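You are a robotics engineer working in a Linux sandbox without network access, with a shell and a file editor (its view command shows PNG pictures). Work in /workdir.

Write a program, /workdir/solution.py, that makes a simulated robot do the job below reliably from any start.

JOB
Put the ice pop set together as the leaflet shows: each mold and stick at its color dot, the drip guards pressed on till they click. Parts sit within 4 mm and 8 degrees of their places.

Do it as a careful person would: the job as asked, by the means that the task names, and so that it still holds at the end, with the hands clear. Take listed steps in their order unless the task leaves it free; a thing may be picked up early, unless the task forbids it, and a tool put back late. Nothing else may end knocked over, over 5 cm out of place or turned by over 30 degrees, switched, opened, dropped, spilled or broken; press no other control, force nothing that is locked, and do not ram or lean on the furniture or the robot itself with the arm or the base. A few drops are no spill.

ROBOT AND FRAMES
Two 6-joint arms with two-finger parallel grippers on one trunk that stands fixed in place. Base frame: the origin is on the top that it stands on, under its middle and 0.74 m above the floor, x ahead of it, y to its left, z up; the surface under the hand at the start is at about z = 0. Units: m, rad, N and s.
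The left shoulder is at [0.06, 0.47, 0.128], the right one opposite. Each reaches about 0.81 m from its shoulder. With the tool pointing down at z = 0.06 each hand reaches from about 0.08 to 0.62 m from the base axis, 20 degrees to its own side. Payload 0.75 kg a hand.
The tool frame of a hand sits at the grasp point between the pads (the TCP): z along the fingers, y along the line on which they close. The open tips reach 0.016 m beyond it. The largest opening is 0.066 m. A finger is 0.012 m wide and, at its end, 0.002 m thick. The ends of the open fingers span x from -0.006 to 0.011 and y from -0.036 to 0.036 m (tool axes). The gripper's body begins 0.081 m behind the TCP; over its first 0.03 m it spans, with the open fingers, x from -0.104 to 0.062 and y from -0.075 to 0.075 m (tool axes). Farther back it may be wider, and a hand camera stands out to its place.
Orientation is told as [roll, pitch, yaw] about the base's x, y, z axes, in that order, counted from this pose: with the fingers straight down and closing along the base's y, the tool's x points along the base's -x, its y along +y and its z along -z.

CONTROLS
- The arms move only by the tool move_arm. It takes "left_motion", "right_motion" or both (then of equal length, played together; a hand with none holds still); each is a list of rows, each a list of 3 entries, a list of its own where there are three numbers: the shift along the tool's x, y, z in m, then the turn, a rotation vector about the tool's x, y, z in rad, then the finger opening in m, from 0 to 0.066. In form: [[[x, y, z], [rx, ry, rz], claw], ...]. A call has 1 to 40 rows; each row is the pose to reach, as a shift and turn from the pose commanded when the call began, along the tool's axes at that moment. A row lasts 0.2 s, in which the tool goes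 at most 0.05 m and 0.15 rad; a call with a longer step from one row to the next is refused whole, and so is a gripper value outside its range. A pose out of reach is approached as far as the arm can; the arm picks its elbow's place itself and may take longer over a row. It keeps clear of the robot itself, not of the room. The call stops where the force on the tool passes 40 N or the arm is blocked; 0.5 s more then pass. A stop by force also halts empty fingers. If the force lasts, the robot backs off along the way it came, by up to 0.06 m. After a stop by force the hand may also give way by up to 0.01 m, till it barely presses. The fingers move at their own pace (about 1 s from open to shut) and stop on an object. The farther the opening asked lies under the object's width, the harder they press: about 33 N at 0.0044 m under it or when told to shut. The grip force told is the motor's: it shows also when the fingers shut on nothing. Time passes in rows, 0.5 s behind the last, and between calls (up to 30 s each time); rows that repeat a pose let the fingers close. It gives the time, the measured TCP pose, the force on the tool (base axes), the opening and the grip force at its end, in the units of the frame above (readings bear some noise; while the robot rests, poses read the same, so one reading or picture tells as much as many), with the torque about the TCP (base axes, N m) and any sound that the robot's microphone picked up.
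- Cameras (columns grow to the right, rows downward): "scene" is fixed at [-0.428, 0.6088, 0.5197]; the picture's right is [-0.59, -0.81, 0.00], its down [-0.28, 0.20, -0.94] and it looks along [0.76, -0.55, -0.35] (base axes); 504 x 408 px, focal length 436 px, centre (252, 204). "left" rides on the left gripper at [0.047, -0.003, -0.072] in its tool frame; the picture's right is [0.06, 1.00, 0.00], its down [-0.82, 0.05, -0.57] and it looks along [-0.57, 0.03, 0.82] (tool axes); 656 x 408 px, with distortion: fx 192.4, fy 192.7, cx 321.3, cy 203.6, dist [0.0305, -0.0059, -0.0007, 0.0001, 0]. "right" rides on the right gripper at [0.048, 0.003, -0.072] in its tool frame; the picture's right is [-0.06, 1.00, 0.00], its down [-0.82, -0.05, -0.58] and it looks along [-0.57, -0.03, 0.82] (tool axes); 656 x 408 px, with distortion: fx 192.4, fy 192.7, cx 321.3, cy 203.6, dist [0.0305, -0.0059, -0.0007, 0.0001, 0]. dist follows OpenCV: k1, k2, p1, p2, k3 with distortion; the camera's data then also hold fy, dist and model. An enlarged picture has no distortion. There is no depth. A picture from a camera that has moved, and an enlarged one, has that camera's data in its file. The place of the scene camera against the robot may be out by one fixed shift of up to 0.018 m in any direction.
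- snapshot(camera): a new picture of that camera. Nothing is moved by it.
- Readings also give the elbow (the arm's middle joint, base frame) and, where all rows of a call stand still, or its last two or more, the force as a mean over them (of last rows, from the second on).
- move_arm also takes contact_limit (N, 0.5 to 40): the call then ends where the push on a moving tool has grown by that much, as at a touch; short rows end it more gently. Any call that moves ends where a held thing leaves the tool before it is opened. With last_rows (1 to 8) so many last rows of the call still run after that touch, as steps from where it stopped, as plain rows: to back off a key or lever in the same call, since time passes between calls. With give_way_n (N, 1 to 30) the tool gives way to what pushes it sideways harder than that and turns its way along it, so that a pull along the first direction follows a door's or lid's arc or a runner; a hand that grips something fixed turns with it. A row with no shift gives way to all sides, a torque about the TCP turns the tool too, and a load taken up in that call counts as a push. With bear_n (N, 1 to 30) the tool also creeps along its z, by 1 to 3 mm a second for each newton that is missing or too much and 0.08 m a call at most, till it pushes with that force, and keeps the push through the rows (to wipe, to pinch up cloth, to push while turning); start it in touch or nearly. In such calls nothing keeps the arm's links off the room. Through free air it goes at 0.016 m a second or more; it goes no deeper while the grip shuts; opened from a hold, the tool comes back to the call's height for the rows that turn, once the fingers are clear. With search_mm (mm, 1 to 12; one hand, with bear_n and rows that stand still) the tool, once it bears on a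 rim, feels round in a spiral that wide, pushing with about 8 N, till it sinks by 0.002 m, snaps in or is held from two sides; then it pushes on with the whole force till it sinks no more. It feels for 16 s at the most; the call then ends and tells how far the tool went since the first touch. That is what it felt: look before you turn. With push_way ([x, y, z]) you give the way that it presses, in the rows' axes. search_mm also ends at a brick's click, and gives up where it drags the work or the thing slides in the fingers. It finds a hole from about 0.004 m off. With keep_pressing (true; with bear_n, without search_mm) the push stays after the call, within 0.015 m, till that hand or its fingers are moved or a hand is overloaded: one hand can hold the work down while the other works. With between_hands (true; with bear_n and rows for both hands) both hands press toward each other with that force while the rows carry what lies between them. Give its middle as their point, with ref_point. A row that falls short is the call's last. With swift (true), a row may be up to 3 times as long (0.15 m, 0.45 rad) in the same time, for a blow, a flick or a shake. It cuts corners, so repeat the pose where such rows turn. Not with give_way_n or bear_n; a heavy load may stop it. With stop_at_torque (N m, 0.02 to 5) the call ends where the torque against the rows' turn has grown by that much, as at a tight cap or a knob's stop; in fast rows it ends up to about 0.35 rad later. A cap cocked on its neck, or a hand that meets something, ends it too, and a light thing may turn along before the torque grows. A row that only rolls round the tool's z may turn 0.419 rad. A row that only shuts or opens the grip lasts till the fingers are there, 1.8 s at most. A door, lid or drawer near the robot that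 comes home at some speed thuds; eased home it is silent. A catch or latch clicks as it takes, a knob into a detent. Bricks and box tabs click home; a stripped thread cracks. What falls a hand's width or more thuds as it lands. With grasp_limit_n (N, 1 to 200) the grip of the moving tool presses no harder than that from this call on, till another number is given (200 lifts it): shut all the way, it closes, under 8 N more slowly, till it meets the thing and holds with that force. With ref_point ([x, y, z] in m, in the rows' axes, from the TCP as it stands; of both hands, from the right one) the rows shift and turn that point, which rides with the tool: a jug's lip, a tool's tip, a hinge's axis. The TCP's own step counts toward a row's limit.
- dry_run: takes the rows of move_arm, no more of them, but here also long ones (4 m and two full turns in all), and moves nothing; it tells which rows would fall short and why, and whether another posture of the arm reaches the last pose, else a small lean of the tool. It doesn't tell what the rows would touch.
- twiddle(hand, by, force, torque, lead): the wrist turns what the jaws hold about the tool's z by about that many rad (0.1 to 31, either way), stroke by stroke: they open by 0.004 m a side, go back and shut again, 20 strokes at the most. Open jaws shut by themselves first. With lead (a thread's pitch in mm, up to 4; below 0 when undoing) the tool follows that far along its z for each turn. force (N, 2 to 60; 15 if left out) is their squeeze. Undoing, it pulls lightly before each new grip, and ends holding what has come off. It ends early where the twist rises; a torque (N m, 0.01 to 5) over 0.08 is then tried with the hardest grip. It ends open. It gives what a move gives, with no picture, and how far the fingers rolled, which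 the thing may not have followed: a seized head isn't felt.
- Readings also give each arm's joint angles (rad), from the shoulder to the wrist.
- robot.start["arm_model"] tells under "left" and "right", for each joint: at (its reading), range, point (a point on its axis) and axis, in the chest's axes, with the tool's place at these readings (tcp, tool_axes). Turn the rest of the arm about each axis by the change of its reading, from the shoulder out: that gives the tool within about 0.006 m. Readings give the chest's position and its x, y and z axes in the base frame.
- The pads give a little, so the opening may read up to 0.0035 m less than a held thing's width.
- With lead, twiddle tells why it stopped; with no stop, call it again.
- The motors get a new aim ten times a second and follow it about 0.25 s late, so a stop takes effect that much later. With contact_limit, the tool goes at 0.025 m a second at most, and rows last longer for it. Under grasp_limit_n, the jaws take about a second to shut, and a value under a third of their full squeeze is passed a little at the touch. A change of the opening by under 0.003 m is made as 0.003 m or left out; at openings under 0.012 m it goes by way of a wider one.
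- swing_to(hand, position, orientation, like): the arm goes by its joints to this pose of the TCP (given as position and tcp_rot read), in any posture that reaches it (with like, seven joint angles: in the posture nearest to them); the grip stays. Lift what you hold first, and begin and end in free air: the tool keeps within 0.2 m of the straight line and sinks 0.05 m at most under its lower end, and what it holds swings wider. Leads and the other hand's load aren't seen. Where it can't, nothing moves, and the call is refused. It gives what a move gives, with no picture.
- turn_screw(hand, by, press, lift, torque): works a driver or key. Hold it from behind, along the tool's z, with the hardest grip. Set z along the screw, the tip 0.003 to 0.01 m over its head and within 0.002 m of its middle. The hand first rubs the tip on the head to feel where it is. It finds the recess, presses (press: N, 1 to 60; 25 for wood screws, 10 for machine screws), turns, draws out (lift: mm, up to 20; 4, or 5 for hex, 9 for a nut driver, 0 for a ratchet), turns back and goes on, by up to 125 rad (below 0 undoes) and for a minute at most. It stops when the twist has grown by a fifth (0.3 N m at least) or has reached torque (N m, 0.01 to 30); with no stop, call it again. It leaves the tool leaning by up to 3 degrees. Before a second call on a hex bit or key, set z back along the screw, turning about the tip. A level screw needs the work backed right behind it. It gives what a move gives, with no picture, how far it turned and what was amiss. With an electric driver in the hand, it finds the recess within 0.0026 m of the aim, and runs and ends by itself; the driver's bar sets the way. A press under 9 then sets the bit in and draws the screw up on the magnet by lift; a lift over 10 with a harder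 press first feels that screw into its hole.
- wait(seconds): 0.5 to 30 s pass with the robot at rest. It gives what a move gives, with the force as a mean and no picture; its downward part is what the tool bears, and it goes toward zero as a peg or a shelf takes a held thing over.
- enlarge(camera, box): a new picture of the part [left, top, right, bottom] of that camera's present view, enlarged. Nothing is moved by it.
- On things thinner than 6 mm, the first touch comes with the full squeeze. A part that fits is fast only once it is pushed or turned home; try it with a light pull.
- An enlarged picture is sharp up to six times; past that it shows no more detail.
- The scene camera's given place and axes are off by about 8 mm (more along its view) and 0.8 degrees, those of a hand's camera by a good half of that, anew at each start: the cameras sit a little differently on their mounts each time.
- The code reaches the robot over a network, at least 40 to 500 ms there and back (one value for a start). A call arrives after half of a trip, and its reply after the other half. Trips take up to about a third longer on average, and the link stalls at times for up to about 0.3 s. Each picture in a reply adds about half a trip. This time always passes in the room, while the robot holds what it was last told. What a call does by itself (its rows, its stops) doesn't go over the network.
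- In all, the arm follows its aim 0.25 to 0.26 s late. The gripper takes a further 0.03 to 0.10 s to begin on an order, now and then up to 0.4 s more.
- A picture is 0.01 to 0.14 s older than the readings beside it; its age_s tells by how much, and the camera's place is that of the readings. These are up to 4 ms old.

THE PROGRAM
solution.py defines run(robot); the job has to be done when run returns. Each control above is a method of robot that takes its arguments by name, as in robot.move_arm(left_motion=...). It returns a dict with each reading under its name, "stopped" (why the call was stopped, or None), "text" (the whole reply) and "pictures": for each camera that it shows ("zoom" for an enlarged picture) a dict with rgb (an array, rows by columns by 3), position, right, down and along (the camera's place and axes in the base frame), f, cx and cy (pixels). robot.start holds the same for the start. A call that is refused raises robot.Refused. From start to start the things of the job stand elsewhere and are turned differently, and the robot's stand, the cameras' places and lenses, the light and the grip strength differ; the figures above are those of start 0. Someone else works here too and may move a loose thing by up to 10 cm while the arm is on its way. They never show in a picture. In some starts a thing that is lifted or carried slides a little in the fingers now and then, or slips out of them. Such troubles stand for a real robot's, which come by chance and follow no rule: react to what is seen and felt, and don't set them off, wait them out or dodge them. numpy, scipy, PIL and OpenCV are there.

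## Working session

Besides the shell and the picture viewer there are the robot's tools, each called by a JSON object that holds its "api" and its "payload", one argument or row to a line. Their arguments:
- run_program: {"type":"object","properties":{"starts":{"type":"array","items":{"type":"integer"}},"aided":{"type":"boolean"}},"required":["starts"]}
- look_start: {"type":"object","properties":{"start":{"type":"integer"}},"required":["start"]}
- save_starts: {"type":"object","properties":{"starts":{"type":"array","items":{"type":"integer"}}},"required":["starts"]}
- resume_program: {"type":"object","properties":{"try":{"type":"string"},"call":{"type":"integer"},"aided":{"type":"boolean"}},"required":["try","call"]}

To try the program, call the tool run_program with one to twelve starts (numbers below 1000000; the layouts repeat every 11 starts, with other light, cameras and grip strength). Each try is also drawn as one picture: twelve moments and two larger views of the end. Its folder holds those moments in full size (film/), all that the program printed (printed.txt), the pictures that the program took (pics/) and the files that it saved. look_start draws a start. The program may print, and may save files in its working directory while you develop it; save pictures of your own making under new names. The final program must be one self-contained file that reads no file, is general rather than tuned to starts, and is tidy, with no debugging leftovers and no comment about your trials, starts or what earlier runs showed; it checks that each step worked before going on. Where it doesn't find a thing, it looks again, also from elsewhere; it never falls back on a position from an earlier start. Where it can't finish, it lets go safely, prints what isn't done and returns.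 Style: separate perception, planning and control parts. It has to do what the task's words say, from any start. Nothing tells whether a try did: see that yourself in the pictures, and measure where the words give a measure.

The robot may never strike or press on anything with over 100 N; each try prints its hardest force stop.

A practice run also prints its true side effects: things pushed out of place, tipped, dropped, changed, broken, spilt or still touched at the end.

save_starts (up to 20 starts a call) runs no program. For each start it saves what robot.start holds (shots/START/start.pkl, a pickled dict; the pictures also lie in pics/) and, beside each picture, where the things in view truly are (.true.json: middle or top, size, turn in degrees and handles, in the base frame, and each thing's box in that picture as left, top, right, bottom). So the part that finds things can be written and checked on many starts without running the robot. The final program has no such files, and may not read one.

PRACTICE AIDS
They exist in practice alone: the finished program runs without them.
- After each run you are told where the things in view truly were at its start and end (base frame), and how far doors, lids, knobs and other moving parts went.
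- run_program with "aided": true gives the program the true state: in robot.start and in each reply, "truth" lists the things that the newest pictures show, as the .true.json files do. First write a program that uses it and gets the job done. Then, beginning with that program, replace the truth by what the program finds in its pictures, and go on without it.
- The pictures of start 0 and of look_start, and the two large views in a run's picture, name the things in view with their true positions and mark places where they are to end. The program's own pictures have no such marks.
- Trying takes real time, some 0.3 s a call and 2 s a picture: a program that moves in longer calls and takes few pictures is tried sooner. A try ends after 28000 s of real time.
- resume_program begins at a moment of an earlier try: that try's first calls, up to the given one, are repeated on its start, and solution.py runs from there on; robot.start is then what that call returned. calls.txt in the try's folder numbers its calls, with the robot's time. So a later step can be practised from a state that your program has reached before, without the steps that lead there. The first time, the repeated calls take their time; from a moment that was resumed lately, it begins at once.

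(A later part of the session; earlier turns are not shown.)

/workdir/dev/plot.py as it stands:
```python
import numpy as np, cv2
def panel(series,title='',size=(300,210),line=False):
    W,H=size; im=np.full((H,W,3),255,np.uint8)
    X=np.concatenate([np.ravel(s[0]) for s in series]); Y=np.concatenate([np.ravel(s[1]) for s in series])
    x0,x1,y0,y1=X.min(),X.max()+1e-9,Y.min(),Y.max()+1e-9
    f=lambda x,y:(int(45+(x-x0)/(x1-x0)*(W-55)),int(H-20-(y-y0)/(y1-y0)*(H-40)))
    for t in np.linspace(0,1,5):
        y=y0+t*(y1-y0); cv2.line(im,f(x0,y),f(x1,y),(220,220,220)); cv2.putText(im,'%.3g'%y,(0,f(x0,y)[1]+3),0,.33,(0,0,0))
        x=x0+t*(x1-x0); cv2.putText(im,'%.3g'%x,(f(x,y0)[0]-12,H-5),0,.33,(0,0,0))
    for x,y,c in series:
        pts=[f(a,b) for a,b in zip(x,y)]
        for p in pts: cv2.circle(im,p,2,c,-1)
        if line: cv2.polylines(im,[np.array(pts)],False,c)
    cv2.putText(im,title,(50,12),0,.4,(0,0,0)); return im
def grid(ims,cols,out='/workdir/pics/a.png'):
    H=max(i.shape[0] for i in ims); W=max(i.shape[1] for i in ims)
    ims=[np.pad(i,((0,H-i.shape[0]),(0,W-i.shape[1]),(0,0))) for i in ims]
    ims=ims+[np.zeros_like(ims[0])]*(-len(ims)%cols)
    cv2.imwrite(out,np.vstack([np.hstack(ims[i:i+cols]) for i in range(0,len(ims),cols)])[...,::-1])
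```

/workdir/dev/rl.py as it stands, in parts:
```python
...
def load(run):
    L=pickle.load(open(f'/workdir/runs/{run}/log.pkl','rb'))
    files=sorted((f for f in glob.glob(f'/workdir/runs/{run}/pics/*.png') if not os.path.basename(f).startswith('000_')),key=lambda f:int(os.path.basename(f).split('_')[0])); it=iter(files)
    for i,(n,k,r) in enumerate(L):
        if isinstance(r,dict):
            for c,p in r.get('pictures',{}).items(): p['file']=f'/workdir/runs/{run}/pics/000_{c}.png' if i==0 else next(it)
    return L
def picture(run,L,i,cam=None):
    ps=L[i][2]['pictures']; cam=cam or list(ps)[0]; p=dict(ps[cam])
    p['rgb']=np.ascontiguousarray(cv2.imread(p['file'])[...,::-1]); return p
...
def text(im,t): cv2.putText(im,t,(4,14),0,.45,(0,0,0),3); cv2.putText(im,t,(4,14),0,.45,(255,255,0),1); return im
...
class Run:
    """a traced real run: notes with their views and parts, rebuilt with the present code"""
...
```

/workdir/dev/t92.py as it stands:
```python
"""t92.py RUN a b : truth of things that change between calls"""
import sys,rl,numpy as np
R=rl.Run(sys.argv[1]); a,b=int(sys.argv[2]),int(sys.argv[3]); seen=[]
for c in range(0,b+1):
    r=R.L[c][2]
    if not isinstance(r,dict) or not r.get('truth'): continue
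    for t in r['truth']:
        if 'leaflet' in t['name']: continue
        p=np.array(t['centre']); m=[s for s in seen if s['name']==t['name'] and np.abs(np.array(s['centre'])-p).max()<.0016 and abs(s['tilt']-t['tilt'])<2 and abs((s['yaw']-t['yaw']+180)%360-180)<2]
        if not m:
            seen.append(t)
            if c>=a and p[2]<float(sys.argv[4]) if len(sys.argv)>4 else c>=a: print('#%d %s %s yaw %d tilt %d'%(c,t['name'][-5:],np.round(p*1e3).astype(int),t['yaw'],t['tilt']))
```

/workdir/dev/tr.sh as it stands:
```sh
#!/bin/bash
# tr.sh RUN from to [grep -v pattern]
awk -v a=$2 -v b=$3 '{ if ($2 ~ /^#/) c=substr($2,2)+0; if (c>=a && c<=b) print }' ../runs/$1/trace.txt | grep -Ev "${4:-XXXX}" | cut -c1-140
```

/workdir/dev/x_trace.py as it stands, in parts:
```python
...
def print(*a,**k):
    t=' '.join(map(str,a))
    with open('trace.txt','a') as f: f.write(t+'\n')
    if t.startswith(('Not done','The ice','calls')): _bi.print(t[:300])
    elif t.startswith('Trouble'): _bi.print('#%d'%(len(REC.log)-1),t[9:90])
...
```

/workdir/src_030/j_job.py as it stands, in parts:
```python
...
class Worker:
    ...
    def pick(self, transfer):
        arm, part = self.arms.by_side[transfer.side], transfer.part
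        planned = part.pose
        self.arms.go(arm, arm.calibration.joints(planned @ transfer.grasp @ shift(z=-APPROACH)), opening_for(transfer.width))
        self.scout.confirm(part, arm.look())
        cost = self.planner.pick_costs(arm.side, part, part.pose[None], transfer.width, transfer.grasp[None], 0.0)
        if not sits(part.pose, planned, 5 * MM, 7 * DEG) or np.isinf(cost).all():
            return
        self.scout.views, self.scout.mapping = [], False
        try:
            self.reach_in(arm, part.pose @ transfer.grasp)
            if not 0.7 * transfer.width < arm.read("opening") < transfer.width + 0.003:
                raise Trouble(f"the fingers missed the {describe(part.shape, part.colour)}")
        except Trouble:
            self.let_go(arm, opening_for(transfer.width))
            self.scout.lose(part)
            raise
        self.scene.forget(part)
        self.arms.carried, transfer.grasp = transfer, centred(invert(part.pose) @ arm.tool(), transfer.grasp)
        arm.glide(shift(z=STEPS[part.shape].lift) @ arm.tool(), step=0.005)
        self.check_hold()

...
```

```bash
cd /workdir/runs; for r in 029_* 030_*; do echo "== $r: $(tail -2 $r/trace.txt | head -1 | cut -c1-60)"; grep -E "plan .* stick|Trouble" $r/trace.txt | grep -Ev "grasp-tilt ([0-9]|1[0-9]|2[0-9]) " | sed -e 's/Trouble: //; s/ ([0-9.]*s)//; s/^[0-9]* //' | uniq -c | sed -e 's/^ *//' | cut -c1-90 | tr '\n' ';' | cut -c1-900; echo; done
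```

```text
== 029_start0: Not done: no stick sits at the red dot.
1 INJECTED drop of orange mold row 6/16 at [0.255 0.05  0.227];1 the left arm stopped: the held thing left the tool.;1 the orange mold slipped out.;1 INJECTED drop of red stick row 3/14 at [ 0.337 -0.287  0.239];1 the right arm stopped: the held thing left the tool.;1 the red stick slipped out.;

== 029_start1: Not done: no stick sits at the orange dot.
1 INJECTED drop of drip guard row 10/23 at [ 0.295 -0.212  0.213];1 the right arm stopped: the held thing left the tool.;1 the drip guard slipped out.;1 INJECTED drop of orange stick row 4/20 at [ 0.367 -0.374  0.249];1 the right arm stopped: the held thing left the tool.;1 the orange stick slipped out.;

== 029_start10: Not done: no stick sits at the green dot.
3 the part does not go in.;1 the blue mold is not where it was.;1 997 #452 plan green stick slot 2 right w10 grasp-tilt 30 cost 1.5 ;1 INJECTED drop of green stick row 12/24 at [ 0.255 -0.172  0.268];1 the right arm stopped: the held thing left the tool.;1 the green stick slipped out.;1 #493 plan blue stick slot 3 right w10 grasp-tilt 30 cost 1.4 ;1 #517 plan red stick slot 0 right w10 grasp-tilt 30 cost 1.4  ;

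== 029_start11: The ice pop set is put together.
1 INJECTED drop of drip guard row 2/14 at [ 0.246 -0.295  0.108];1 the right arm stopped: the held thing left the tool.;1 the drip guard slipped out.;1 the drip guard does not sit right.;1 the right arm stopped: stopped in row 5 (right hand): the force on the tool passed its l;5 the drip guard does not sit right.;1 INJECTED drop of orange stick row 7/19 at [ 0.357 -0.269  0.256];1 the right arm stopped: the held thing left the tool.;1 the orange stick slipped out.;1 #636 plan orange stick slot 1 right w22 grasp-tilt 90 cost 7.3 via 40 -200 5;1 #658 plan orange stick slot 1 right w22 grasp-tilt 58 cost 4.7  ;

== 029_start2: Not done: no stick sits at the blue dot.
1 INJECTED drop of drip guard row 10/40 at [ 0.293 -0.244  0.151];1 the right arm stopped: the held thing left the tool.;1 the drip guard slipped out.;1 INJECTED drop of blue stick row 5/22 at [ 0.384 -0.286  0.242];1 the right arm stopped: the held thing left the tool.;1 the blue stick slipped out.;

== 029_start3: The ice pop set is put together.
1 INJECTED drop of green mold row 2/18 at [0.391 0.17  0.183];1 the left arm stopped: the held thing left the tool.;1 the green mold slipped out.;1 INJECTED drop of green stick row 6/18 at [ 0.294 -0.108  0.237];1 the right arm stopped: the held thing left the tool.;1 the green stick slipped out.;1 #501 plan green stick slot 2 right w10 grasp-tilt 110 cost 4.6 via 110 -180 11;1 #521 plan green stick slot 2 right w10 grasp-tilt 58 cost 2.9  ;

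== 029_start4: Not done: no stick sits at the orange dot.
4 the part does not go in.;1 INJECTED drop of orange stick row 6/19 at [ 0.367 -0.327  0.276];1 the right arm stopped: the held thing left the tool.;1 the orange stick slipped out.;

== 029_start5: The ice pop set is put together.
3 the part does not go in.;1 INJECTED drop of drip guard row 15/40 at [ 0.284 -0.311  0.158];1 the right arm stopped: the held thing left the tool.;1 the drip guard slipped out.;1 the drip guard is not where it was.;1 917 #418 plan orange stick slot 1 right w10 grasp-tilt 30 cost 1.5 ;1 INJECTED drop of red stick row 2/19 at [ 0.356 -0.298  0.209];1 the right arm stopped: the held thing left the tool.;1 the red stick slipped out.;1 #505 plan red stick slot 0 right w22 grasp-tilt 53 cost 9.1 ;

== 029_start6: The ice pop set is put together.
4 the part does not go in.;1 the right arm has no free way.;1 INJECTED drop of blue mold row 10/31 at [0.068 0.134 0.328];1 the left arm stopped: the held thing left the tool.;1 the blue mold slipped out.;1 INJECTED drop of drip guard row 11/22 at [ 0.285 -0.155  0.206];1 the right arm stopped: the held thing left the tool.;1 the drip guard slipped out.;2 the part does not go in.;1 INJECTED drop of red stick row 8/23 at [ 0.27  -0.117  0.302];1 the right arm stopped: the held thing left the tool.;1 the red stick slipped out.;1 #653 plan red stick slot 0 right w22 grasp-tilt 110 cost 7.1 via 180 55 5;1 #675 plan red stick slot 0 left w22 grasp-tilt 58 cost 4.8  ;

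== 029_start7: Not done: no stick sits at the green dot.
1 INJECTED drop of drip guard row 8/18 at [ 0.247 -0.111  0.203];1 the right arm stopped: the held thing left the tool.;1 the drip guard slipped out.;1 the drip guard is not where it was.;1 INJECTED drop of green stick row 8/31 at [ 0.338 -0.179  0.228];1 the right arm stopped: the held thing left the tool.;1 the green stick slipped out.;1 #474 plan green stick slot 2 right w22 grasp-tilt 110 cost 16.7 via 355 -150 5;

== 029_start8: Not done: no stick sits at the orange dot.
1 the orange mold is not in line.;1 INJECTED drop of red mold row 9/25 at [0.331 0.295 0.236];1 the left arm stopped: the held thing left the tool.;1 the red mold slipped out.;1 the drip guard is not where it was.;1 879 #393 plan orange stick slot 1 right w10 grasp-tilt 30 cost 1.5 ;1 INJECTED drop of orange stick row 2/21 at [ 0.359 -0.424  0.207];1 the right arm stopped: the held thing left the tool.;1 the orange stick slipped out.;

== 029_start9: The ice pop set is put together.
1 INJECTED drop of red mold row 6/19 at [0.427 0.148 0.154];1 the left arm stopped: the held thing left the tool.;1 the red mold slipped out.;1 INJECTED drop of drip guard row 3/21 at [ 0.265 -0.288  0.119];1 the right arm stopped: the held thing left the tool.;1 the drip guard slipped out.;1 INJECTED drop of red stick row 5/17 at [ 0.34  -0.261  0.265];1 the right arm stopped: the held thing left the tool.;1 the red stick slipped out.;1 949 #419 plan red stick slot 0 right w10 grasp-tilt 58 cost 2.7 ;

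== 030_start0: The ice pop set is put together.
1 INJECTED drop of orange mold row 6/16 at [0.254 0.048 0.226];1 the left arm stopped: the held thing left the tool.;1 the orange mold slipped out.;1 INJECTED drop of blue stick row 6/22 at [ 0.369 -0.262  0.285];1 the right arm stopped: the held thing left the tool.;1 the blue stick slipped out.;1 the green stick is not where it was.;1 #500 plan blue stick slot 3 right w44 grasp-tilt 90 cost 12.2 via 150 -135 5;1 #522 plan blue stick slot 3 right w22 grasp-tilt 53 cost 6.9 ;1 the part does not go in.;

== 030_start1: The ice pop set is put together.
1 the part does not go in.;1 INJECTED drop of drip guard row 10/23 at [ 0.298 -0.211  0.21 ];1 the right arm stopped: the held thing left the tool.;1 the drip guard slipped out.;1 the part does not go in.;1 INJECTED drop of orange stick row 4/20 at [ 0.367 -0.375  0.248];1 the right arm stopped: the held thing left the tool.;1 the orange stick slipped out.;1 #518 plan orange stick slot 1 right w10 grasp-tilt 58 cost 5.5 via 145 -250 11;1 #540 plan orange stick slot 1 left w10 grasp-tilt 53 cost 3.2 ;

== 030_start10: The ice pop set is put together.
1 the part does not go in.;1 847 #370 plan green stick slot 2 right w10 grasp-tilt 30 cost 1.5 ;1 INJECTED drop of green stick row 12/25 at [ 0.259 -0.175  0.266];1 the right arm stopped: the held thing left the tool.;1 the green stick slipped out.;1 885 #388 plan red stick slot 0 right w10 grasp-tilt 30 cost 1.8 ;1 940 #410 plan blue stick slot 3 right w10 grasp-tilt 30 cost 1.3 ;1 #456 plan green stick slot 2 right w44 grasp-tilt 90 cost 8.4 via 135 -280 5;1 #478 plan green stick slot 2 right w22 grasp-tilt 58 cost 5.0 ;

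== 030_start12: The ice pop set is put together.
1 the part does not go in.;1 INJECTED drop of drip guard row 10/22 at [ 0.305 -0.223  0.212];1 the right arm stopped: the held thing left the tool.;1 the drip guard slipped out.;1 INJECTED drop of blue stick row 5/21 at [ 0.348 -0.283  0.26 ];1 the right arm stopped: the held thing left the tool.;1 the blue stick slipped out.;1 #496 plan blue stick slot 3 right w44 grasp-tilt 90 cost 10.7 via 190 -150 5;1 #515 plan blue stick slot 3 right w22 grasp-tilt 53 cost 7.1 ;1 #537 plan blue stick slot 3 right w44 grasp-tilt 90 cost 9.2 via 30 200 11;1 #566 plan blue stick slot 3 left w10 grasp-tilt 58 cost 2.4  ;4 the part does not go in.;1 the stand is not where it was.;

== 030_start13: The ice pop set is put together.
1 INJECTED drop of blue stick row 2/22 at [ 0.373 -0.356  0.201];1 the right arm stopped: the held thing left the tool.;1 the blue stick slipped out.;1 #426 plan blue stick slot 3 right w22 grasp-tilt 53 cost 6.8 ;8 the blue stick does not show well in the hand.;1 #489 plan blue stick slot 3 right w10 grasp-tilt 75 cost 12.6 via 245 -150 11;1 the blue stick is not where it was.;1 #495 plan blue stick slot 3 right w22 grasp-tilt 53 cost 7.0 ;

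== 030_start14: Not done: no stick sits at the orange dot.
1 the part does not go in.;1 the drip guard is not where it was.;1 INJECTED drop of orange stick row 3/22 at [ 0.382 -0.342  0.236];1 the right arm stopped: the held thing left the tool.;1 the orange stick slipped out.;1 the part does not go in.;

== 030_start15: Not done: no stick sits at the blue dot.
1 INJECTED drop of blue stick row 9/21 at [ 0.362 -0.168  0.3  ];1 the right arm stopped: the held thing left the tool.;1 the blue stick slipped out.;

== 030_start16: The ice pop set is put together.
1 INJECTED drop of green mold row 10/27 at [0.224 0.013 0.143];1 the right arm stopped: the held thing left the tool.;1 the green mold slipped out.;1 INJECTED drop of drip guard row 20/40 at [ 0.29  -0.286  0.173];1 the right arm stopped: the held thing left the tool.;1 the drip guard slipped out.;1 832 #371 plan orange stick slot 1 right w10 grasp-tilt 30 cost 1.5 ;1 INJECTED drop of green stick row 8/20 at [ 0.273 -0.184  0.274];1 the right arm stopped: the held thing left the tool.;1 the green stick slipped out.;1 #466 plan green stick slot 2 right w22 grasp-tilt 58 cost 5.0 ;

== 030_start2: The ice pop set is put together.
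1 INJECTED drop of drip guard row 10/40 at [ 0.275 -0.249  0.145];1 the right arm stopped: the held thing left the tool.;1 the drip guard slipped out.;1 the part does not go in.;1 INJECTED drop of blue stick row 5/22 at [ 0.384 -0.286  0.241];1 the right arm stopped: the held thing left the tool.;1 the blue stick slipped out.;1 #465 plan blue stick slot 3 right w44 grasp-tilt 90 cost 16.2 via 255 -145 5;1 #471 plan blue stick slot 3 right w44 grasp-tilt 90 cost 15.9 via 255 -145 5;1 the right arm stopped: stopped in row 10 (right hand): the held thing left the tool; the;1 the blue stick slipped out.;1 #492 plan blue stick slot 3 right w22 grasp-tilt 90 cost 8.9 via 205 -165 5;1 the blue stick is not where it was.;1 #498 plan blue stick slot 3 right w22 grasp-tilt 90 cost 8.8 via 215 -160 5;1 #520 plan blue stick slot 3 right w22 grasp-tilt 53 cost 7.4 ;

== 030_start4: The ice pop set is put together.
1 the drip guard is not where it was.;1 INJECTED drop of orange stick row 6/19 at [ 0.368 -0.323  0.279];1 the right arm stopped: the held thing left the tool.;1 the orange stick slipped out.;1 908 #405 plan orange stick slot 1 right w44 grasp-tilt 90 cost 10.0 via 160 -190 5;1 the fingers missed the orange stick.;1 953 #417 plan orange stick slot 1 right w44 grasp-tilt 90 cost 10.9 via 160 -190 5;1 the fingers missed the orange stick.;1 #429 plan orange stick slot 1 right w44 grasp-tilt 90 cost 13.0 via 60 -70 5;1 the fingers missed the orange stick.;1 #441 plan orange stick slot 1 right w44 grasp-tilt 90 cost 10.4 via 60 -70 5;1 the fingers missed the orange stick.;1 #453 plan orange stick slot 1 right w44 grasp-tilt 90 cost 14.8 via 160 -190 5;1 the fingers missed the orange stick.;1 #465 plan orange stick slot 1 right w44 grasp-tilt 90 cost 13.9 via 160 -190 5;1 the fingers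 missed th

== 030_start7: The ice pop set is put together.
1 INJECTED drop of drip guard row 16/31 at [ 0.258 -0.138  0.197];1 the right arm stopped: the held thing left the tool.;1 the drip guard slipped out.;1 the drip guard is not where it was.;1 #409 plan blue stick slot 3 right w10 grasp-tilt 30 cost 1.6 ;1 INJECTED drop of red stick row 8/31 at [ 0.324 -0.254  0.228];1 the right arm stopped: the held thing left the tool.;1 the red stick slipped out.;1 #505 plan red stick slot 0 right w44 grasp-tilt 90 cost 9.3 via 400 -130 5;1 #526 plan red stick slot 0 right w22 grasp-tilt 58 cost 4.9 ;

== 030_start8: The ice pop set is put together.
1 the orange mold is not in line.;1 INJECTED drop of red mold row 9/25 at [0.334 0.295 0.233];1 the left arm stopped: the held thing left the tool.;1 the red mold slipped out.;1 INJECTED drop of orange stick row 2/21 at [ 0.359 -0.424  0.213];1 the right arm stopped: the held thing left the tool.;1 the orange stick slipped out.;1 883 #399 plan orange stick slot 1 right w10 grasp-tilt 30 cost 1.9 ;
```

```bash
cd /workdir/dev; export OMP_NUM_THREADS=1; ./tr.sh 030_start4 400 560 "refit stand" | head -70; python - <<'E'
import rl,numpy as np
R=rl.Run('030_start4')
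for c in range(405,432):
    n,a,r=R.L[c]
    print(c,n,r.get('right_position'),r.get('right_opening'),r.get('right_grasp_force'),r.get('stopped'))
E
python t92.py 030_start4 400 520 2>/dev/null | head -40
```

```text
 904 #402   in hand q0.86 f0.91 a0.40 c0.98 n48 d 0.2 0.6 0.4 deg 0.0 -0.4 0.3 
 908 #405   refit green stick q0.81 f0.96 a0.38 c1.00 n34 d 0.4 -0.4 -0.0 deg 0.0 0.0 0.1 
 908 #405 plan orange stick slot 1 right w44 grasp-tilt 90 cost 10.0 via 160 -190 5 (24.8s)
 934 #407   refit orange stick q0.78 f0.97 a0.75 c1.00 n89 d -1.5 1.1 1.6 deg 1.0 -2.0 -2.7 
Trouble: the fingers missed the orange stick.
 953 #417 identify orange stick at 412 -382 11: 411 -378 11 tilt 95 q0.73 f1.00 a0.86 c0.98 n184 views 2 (4.1s)
 953 #417 plan orange stick slot 1 right w44 grasp-tilt 90 cost 10.9 via 160 -190 5 (21.3s)
 983 #419   refit orange stick q0.81 f0.99 a0.77 c1.00 n92 d -1.5 -0.4 0.5 deg 0.5 -2.9 1.8 
Trouble: the fingers missed the orange stick.
1001 #429 identify orange stick at 412 -377 11: 411 -378 11 tilt 95 q0.74 f1.00 a0.87 c0.97 n174 views 2 (6.7s)
1001 #429 plan orange stick slot 1 right w44 grasp-tilt 90 cost 13.0 via 60 -70 5 (23.6s)
1034 #431   refit orange stick q0.78 f0.97 a0.75 c1.00 n85 d -1.6 -0.1 0.3 deg 0.4 -1.1 -1.5 
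Trouble: the fingers missed the orange stick.
1052 #441 identify orange stick at 407 -371 5: 408 -375 14 tilt 96 q0.75 f0.97 a0.85 c0.94 n179 views 2 (4.8s)
1052 #441 plan orange stick slot 1 right w44 grasp-tilt 90 cost 10.4 via 60 -70 5 (29.5s)
1084 #443   refit orange stick q0.76 f0.95 a0.74 c1.00 n87 d -2.6 1.5 1.6 deg 0.8 1.3 3.7 
Trouble: the fingers missed the orange stick.
1103 #453 identify orange stick at 407 -377 11: 408 -375 11 tilt 95 q0.73 f1.00 a0.85 c0.97 n186 views 2 (4.0s)
1103 #453 plan orange stick slot 1 right w44 grasp-tilt 90 cost 14.8 via 160 -190 5 (20.0s)
1135 #455   refit orange stick q0.80 f0.99 a0.77 c1.00 n90 d -3.1 -0.2 0.6 deg 0.6 -1.9 -3.3 
Trouble: the fingers missed the orange stick.
1154 #465 identify orange stick at 407 -377 11: 408 -375 11 tilt 95 q0.75 f1.00 a0.86 c0.96 n191 views 2 (12.8s)
1154 #465 plan orange stick slot 1 right w44 grasp-tilt 90 cost 13.9 via 160 -190 5 (18.8s)
1184 #467   refit orange stick q0.84 f0.99 a0.77 c1.00 n96 d -1.7 0.0 0.2 deg 0.5 -2.1 1.9 
Trouble: the fingers missed the orange stick.
1202 #477 identify orange stick at 407 -377 11: 407 -374 14 tilt 96 q0.73 f0.97 a0.85 c0.96 n173 views 2 (11.1s)
1202 #477 plan orange stick slot 1 right w44 grasp-tilt 90 cost 10.1 via 60 -70 5 (27.3s)
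1235 #479   refit orange stick q0.76 f0.97 a0.75 c1.00 n86 d -2.3 0.7 1.5 deg 0.2 0.3 3.8 
Trouble: the fingers missed the orange stick.
1253 #489 identify orange stick at 407 -377 11: 408 -375 12 tilt 95 q0.73 f1.00 a0.85 c0.96 n186 views 2 (5.1s)
1253 #489 plan orange stick slot 1 right w44 grasp-tilt 90 cost 11.0 via 160 -190 5 (22.8s)
1284 #491   refit orange stick q0.83 f0.99 a0.75 c1.00 n99 d 0.9 0.4 -0.4 deg 0.4 -1.8 -0.4 
Trouble: the fingers missed the orange stick.
1302 #501 identify orange stick at 407 -377 11: 408 -375 11 tilt 95 q0.73 f0.98 a0.84 c0.97 n185 views 2 (5.0s)
1302 #501 plan orange stick slot 1 right w44 grasp-tilt 90 cost 13.9 via 160 -190 5 (17.8s)
1335 #503   refit orange stick q0.82 f0.99 a0.76 c1.00 n101 d -0.5 0.1 -0.1 deg 0.3 -1.3 -0.2 
Trouble: the fingers missed the orange stick.
1352 #513 identify orange stick at 402 -366 5: 403 -366 13 tilt 96 q0.75 f1.00 a0.87 c0.94 n180 views 2 (3.2s)
1352 #513 plan orange stick slot 1 right w44 grasp-tilt 90 cost 9.2 via 50 -180 5 (18.1s)
1384 #515   refit orange stick q0.80 f0.99 a0.76 c1.00 n97 d 0.2 0.4 0.1 deg -0.2 -1.3 0.2 
1401 #523   in hand q0.49 f0.59 a0.44 c1.00 n110 d -15.3 6.0 0.4 deg 0.1 -0.1 -0.0 
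1411 #530   in hand q0.59 f0.69 a0.52 c1.00 n132 d -16.1 7.5 0.1 deg 0.3 -1.7 -0.0 
1429 #540 identify orange stick at 67 -173 11: 56 -176 7 tilt 89 q0.80 f0.66 a0.56 c1.00 n187 views 2 (3.1s)
1440 #544 identify orange stick at 57 -173 11: 55 -175 6 tilt 89 q0.76 f0.71 a0.64 c0.98 n280 views 3 (3.3s)
1440 #544 plan orange stick slot 1 right w22 grasp-tilt 53 cost 5.5  (3.2s)
1459 #546   refit orange stick q0.82 f0.91 a0.68 c1.00 n68 d 1.2 -0.6 -1.0 deg 0.1 0.6 -2.3 
1480 #555   in hand q0.83 f0.99 a0.66 c1.00 n80 d -0.6 -0.1 0.9 deg 0.1 -0.0 -0.5 
1480 #555   refit drip guard q0.78 f0.98 a0.65 c1.00 n48 d -0.1 0.1 0.2 deg 0.0 -0.1 -0.0 
1488 #560   in hand q0.82 f0.99 a0.64 c1.00 n74 d -0.1 0.0 0.1 deg 0.1 0.0 0.1 
1488 #560   refit drip guard q0.82 f0.98 a0.66 c1.00 n58 d 0.0 -0.2 0.3 deg 0.0 -0.1 0.2 
405 enlarge None None None None
406 move_arm [0.4027, -0.4197, 0.0658] 0.0559 0.1 None
407 enlarge None None None None
408 move_arm [0.409, -0.4165, 0.0537] 0.0559 0.0 None
409 move_arm [0.4133, -0.4099, 0.0346] 0.0559 0.0 None
410 move_arm [0.4169, -0.4074, 0.0273] 0.0559 0.0 None
411 move_arm [0.4181, -0.4063, 0.0274] 0.0 21.2 None
412 move_arm [0.4183, -0.4067, 0.0274] 0.0551 0.0 None
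413 move_arm [0.4066, -0.4188, 0.0694] 0.0551 0.2 None
414 move_arm [0.336, -0.4382, 0.1744] 0.066 0.1 None
415 enlarge None None None None
416 move_arm [0.3669, -0.3625, 0.1997] 0.066 0.1 None
417 enlarge None None None None
418 move_arm [0.4004, -0.4189, 0.0625] 0.0559 0.1 None
419 enlarge None None None None
420 move_arm [0.4026, -0.4148, 0.0511] 0.0559 0.0 None
421 move_arm [0.4111, -0.4075, 0.0322] 0.0559 0.0 None
422 move_arm [0.4142, -0.4052, 0.0257] 0.0559 0.0 None
423 move_arm [0.4153, -0.4045, 0.0253] 0.0 23.7 None
424 move_arm [0.4156, -0.405, 0.025] 0.0556 0.0 None
425 move_arm [0.398, -0.4178, 0.0641] 0.0556 0.1 None
426 move_arm [0.3349, -0.4404, 0.1741] 0.0658 0.1 None
427 enlarge None None None None
428 move_arm [0.3677, -0.3626, 0.2002] 0.0658 0.1 None
429 enlarge None None None None
430 move_arm [0.3984, -0.4234, 0.0598] 0.0556 0.1 None
431 enlarge None None None None
#400 stick [250 -35 139] yaw -73 tilt 1
#401 stick [251 -34  91] yaw -73 tilt 2
#403 stick [252 -34  85] yaw -74 tilt 0
#409 isher [ 800 -350  120] yaw -90 tilt 0
#435 stick [ 406 -374    9] yaw 122 tilt 94
#447 stick [ 405 -372    9] yaw 122 tilt 94
#508 stick [ 400 -365    9] yaw 121 tilt 95
#519 stick [ 401 -365   10] yaw 118 tilt 95
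#520 stick [ 403 -366   62] yaw 112 tilt 95
```

```bash
cd /workdir/dev; export OMP_NUM_THREADS=1; for s in 14 15; do echo == $s; grep -n "INJECTED drop of .* stick" ../runs/030_start$s/trace.txt; done; ./tr.sh 030_start14 390 2000 "refit|in hand" | head -60; echo; ./tr.sh 030_start15 380 2000 "refit|in hand" | head -50
```

```text
== 14
164:Trouble: INJECTED drop of orange stick row 3/22 at [ 0.382 -0.342  0.236]
== 15
204:Trouble: INJECTED drop of blue stick row 9/21 at [ 0.362 -0.168  0.3  ]
 959 #398 identify orange stick at 400 -349 19: 398 -347 20 tilt 88 q0.62 f0.94 a0.79 c0.68 n165 views 2 (8.8s)
 970 #400 identify orange stick at 400 -349 19: 398 -347 20 tilt 90 q0.58 f0.64 a0.56 c0.71 n226 views 3 (4.9s)
 978 #402 identify orange stick at 400 -344 19: 398 -347 20 tilt 89 q0.57 f0.61 a0.54 c0.62 n273 views 4 (3.3s)
 978 #402 identify orange stick at 400 -344 19: 400 -346 21 tilt 88 q0.62 f0.55 a0.46 c0.76 n223 views 3 (2.4s)
 978 #402 identify orange stick at 400 -344 19: 399 -346 21 tilt 90 q0.65 f0.69 a0.59 c0.84 n317 views 4 (4.5s)
 978 #402 identify orange stick at 395 -300 56: 398 -347 20 tilt 87 q0.50 f0.54 a0.45 c0.51 n130 views 2 (3.5s)
 993 #404 identify orange stick at 400 -329 13: 401 -346 15 tilt 91 q0.64 f0.69 a0.55 c0.83 n143 views 2 (3.8s)
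 993 #404 identify orange stick at 400 -344 19: 400 -346 21 tilt 88 q0.62 f0.55 a0.46 c0.76 n223 views 3 (5.2s)
 993 #404 identify orange stick at 400 -344 19: 399 -346 21 tilt 90 q0.65 f0.69 a0.59 c0.84 n317 views 4 (6.3s)
1065 #431 plan blue stick slot 3 right w10 grasp-tilt 20 cost 1.1  (9.0s)
1134 #464 identify orange stick at 405 -344 5: 399 -346 20 tilt 82 q0.61 f0.68 a0.56 c0.98 n160 views 2 (2.9s)
1146 #468 identify orange stick at 400 -344 13: 400 -347 18 tilt 87 q0.56 f0.82 a0.71 c0.84 n224 views 3 (11.4s)
1158 #470 identify orange stick at 400 -344 13: 398 -347 19 tilt 91 q0.55 f0.66 a0.57 c0.92 n295 views 4 (8.5s)
1158 #470 identify orange stick at 400 -359 19: 400 -347 18 tilt 88 q0.54 f0.63 a0.54 c0.93 n220 views 3 (7.1s)
1168 #472 identify orange stick at 400 -344 19: 400 -347 18 tilt 88 q0.56 f0.66 a0.57 c0.86 n312 views 4 (11.8s)
1176 #474 identify orange stick at 405 -344 5: 402 -345 14 tilt 77 q0.61 f0.69 a0.57 c0.80 n157 views 2 (2.3s)
1183 #476 identify orange stick at 400 -349 19: 399 -347 19 tilt 88 q0.55 f0.58 a0.48 c0.85 n230 views 3 (3.1s)
1183 #476 identify orange stick at 400 -349 19: 399 -347 18 tilt 88 q0.56 f0.64 a0.56 c0.87 n314 views 4 (5.0s)
1183 #476 identify orange stick at 400 -349 19: 398 -347 22 tilt 91 q0.61 f0.59 a0.49 c0.83 n249 views 3 (3.1s)
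1183 #476 identify orange stick at 400 -349 19: 398 -347 22 tilt 91 q0.56 f0.63 a0.54 c0.86 n313 views 4 (4.3s)
1273 #508 identify orange stick at 360 -235 64: 362 -245 60 tilt 4 q0.68 f0.73 a0.30 c0.26 n62 views 2 
1281 #512 identify orange stick at 400 -344 19: 401 -347 19 tilt 97 q0.56 f0.81 a0.69 c0.75 n159 views 2 (3.9s)
1288 #514 identify orange stick at 400 -349 19: 401 -345 20 tilt 87 q0.51 f0.56 a0.49 c0.74 n217 views 3 (2.8s)
1288 #514 identify orange stick at 395 -331 19: 400 -350 14 tilt 97 q0.43 f0.50 a0.43 c0.94 n136 views 3 (5.2s)
1301 #518 identify orange stick at 400 -349 19: 401 -347 15 tilt 89 q0.61 f0.98 a0.84 c0.79 n173 views 2 (4.8s)
1301 #518 identify orange stick at 400 -349 19: 401 -347 17 tilt 91 q0.53 f0.68 a0.60 c0.79 n224 views 3 (2.8s)
1312 #520 identify orange stick at 400 -349 19: 400 -348 19 tilt 89 q0.50 f0.60 a0.53 c0.68 n268 views 4 (4.5s)
1337 #528 identify orange stick at 400 -349 19: 401 -347 14 tilt 92 q0.58 f0.79 a0.69 c0.67 n227 views 3 (5.4s)
1337 #528 identify orange stick at 400 -349 13: 400 -346 16 tilt 98 q0.54 f0.50 a0.44 c0.67 n216 views 3 (2.9s)
1399 #551 plan red stick slot 0 right w10 grasp-tilt 20 cost 0.7  (1.6s)
1460 #582 identify orange stick at 400 -349 11: 400 -346 14 tilt 88 q0.61 f0.75 a0.64 c0.93 n168 views 2 (2.3s)
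1468 #584 identify orange stick at 400 -344 19: 399 -344 8 tilt 88 q0.62 f0.69 a0.62 c0.80 n238 views 3 (4.4s)
1479 #586 identify orange stick at 400 -344 19: 399 -345 9 tilt 88 q0.53 f0.51 a0.47 c0.80 n274 views 4 (3.7s)
1486 #588 identify orange stick at 405 -354 11: 397 -347 24 tilt 95 q0.55 f0.71 a0.60 c0.96 n145 views 2 (2.4s)
1486 #588 identify orange stick at 400 -344 19: 399 -346 11 tilt 92 q0.57 f0.72 a0.64 c0.84 n217 views 3 (4.5s)
1486 #588 identify orange stick at 400 -344 19: 399 -345 9 tilt 88 q0.54 f0.51 a0.47 c0.79 n276 views 4 (3.3s)
1486 #588 identify orange stick at 400 -354 19: 399 -347 21 tilt 89 q0.58 f0.60 a0.52 c0.81 n223 views 3 (2.8s)
1486 #588 identify orange stick at 400 -344 19: 398 -347 22 tilt 90 q0.62 f0.70 a0.64 c0.82 n327 views 4 (3.9s)
1507 #590 identify orange stick at 400 -344 19: 399 -347 22 tilt 80 q0.48 f0.59 a0.53 c0.95 n181 views 3 (2.7s)
1507 #590 identify orange stick at 400 -354 19: 399 -347 21 tilt 89 q0.58 f0.60 a0.52 c0.81 n223 views 3 (2.5s)
1507 #590 identify orange stick at 400 -344 19: 398 -347 22 tilt 90 q0.62 f0.70 a0.64 c0.82 n327 views 4 (3.6s)
1594 #622 identify orange stick at 400 -349 11: 398 -348 17 tilt 87 q0.64 f0.72 a0.60 c0.95 n175 views 2 (2.5s)
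1602 #624 identify orange stick at 400 -349 11: 398 -344 13 tilt 92 q0.55 f0.73 a0.65 c0.94 n223 views 3 (4.9s)
1614 #626 identify orange stick at 400 -349 11: 399 -346 11 tilt 89 q0.54 f0.53 a0.48 c0.89 n289 views 4 (4.2s)
1614 #626 identify orange stick at 418 -403 11: 399 -344 14 tilt 83 q0.48 f0.51 a0.44 c0.79 n173 views 3 (2.1s)
1614 #626 identify orange stick at 400 -349 11: 399 -345 15 tilt 86 q0.63 f0.71 a0.60 c0.93 n172 views 2 (2.6s)
1614 #626 identify orange stick at 400 -349 11: 399 -346 11 tilt 90 q0.56 f0.71 a0.62 c0.91 n228 views 3 (4.9s)
1630 #628 identify orange stick at 400 -349 11: 400 -347 19 tilt 85 q0.53 f0.68 a0.61 c0.95 n274 views 4 (3.9s)
1733 #669 plan green stick slot 2 right w10 grasp-tilt 12 cost 0.4  
Trouble: the part does not go in.
1810 #711 identify orange stick at 400 -344 11: 398 -347 17 tilt 87 q0.65 f0.72 a0.60 c0.79 n176 views 2 (2.4s)
1818 #713 identify orange stick at 400 -344 19: 399 -345 12 tilt 87 q0.57 f0.76 a0.66 c0.78 n230 views 3 (5.2s)
1830 #715 identify orange stick at 400 -344 19: 400 -347 19 tilt 85 q0.51 f0.66 a0.59 c0.84 n268 views 4 (4.1s)
1830 #715 identify orange stick at 400 -354 19: 399 -346 18 tilt 89 q0.55 f0.60 a0.52 c0.93 n213 views 3 (2.1s)
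1830 #715 identify orange stick at 400 -344 19: 399 -347 21 tilt 90 q0.62 f0.72 a0.66 c0.82 n325 views 4 (4.1s)
1830 #715 identify orange stick at 400 -344 19: 399 -345 10 tilt 88 q0.58 f0.67 a0.58 c0.81 n232 views 3 (5.1s)
1830 #715 identify orange stick at 400 -354 19: 399 -346 18 tilt 89 q0.55 f0.60 a0.52 c0.93 n213 views 3 (2.3s)
1830 #715 identify orange stick at 400 -344 19: 399 -347 21 tilt 90 q0.62 f0.72 a0.66 c0.82 n325 views 4 (4.0s)
1856 #717 identify orange stick at 400 -344 11: 398 -347 17 tilt 87 q0.65 f0.71 a0.60 c0.80 n175 views 2 (2.4s)
1856 #717 identify orange stick at 400 -354 19: 399 -346 18 tilt 89 q0.55 f0.60 a0.52 c0.93 n213 views 3 (2.4s)

 888 #398 identify blue stick at 297 -182 24: 350 -169 29 tilt 90 q0.95 f0.99 a0.83 c0.96 n218 views 2 (4.4s)
 901 #402 identify blue stick at 289 -165 11: 350 -169 29 tilt 90 q0.95 f0.99 a0.81 c0.97 n238 views 2 (3.7s)
 914 #406 identify blue stick at 289 -170 11: 350 -169 29 tilt 90 q0.95 f0.99 a0.81 c0.97 n233 views 2 (3.2s)
Not done: no stick sits at the blue dot.
calls 408 real 1476 s in calls 1111 s
```

```bash
cd /workdir/dev; export OMP_NUM_THREADS=1; python - <<'E'
import rl,sys,cv2,numpy as np
from plot import grid
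ims=[]
for run,calls in (('030_start14',(398,400,464)),('030_start15',(398,402)),('030_start4',(407,))):
    L=rl.load(run)
    for i in calls:
        ims.append(rl.text(cv2.resize(rl.picture(run,L,int(i))['rgb'],None,fx=.75,fy=.75),'%s %s'%(run,i)))
grid(ims,3,'/workdir/pics/a.png')
E
python t92.py 030_start14 380 400 2>/dev/null| tail -3;  python t92.py 030_start15 370 400 2>/dev/null| tail -3; cat ../runs/030_start14/printed.txt | tail -5 | cut -c1-300
```

```text
#389 stick [251 -33 142] yaw 106 tilt 1
#390 stick [251 -33  89] yaw 106 tilt 1
#392 stick [251 -33  85] yaw 105 tilt 0
#348 the right arm stopped: the held thing left the tool.
#349 the orange stick slipped out.
#689 the part does not go in.
Not done: no stick sits at the orange dot.
calls 1019 real 4244 s in calls 3200 s
```

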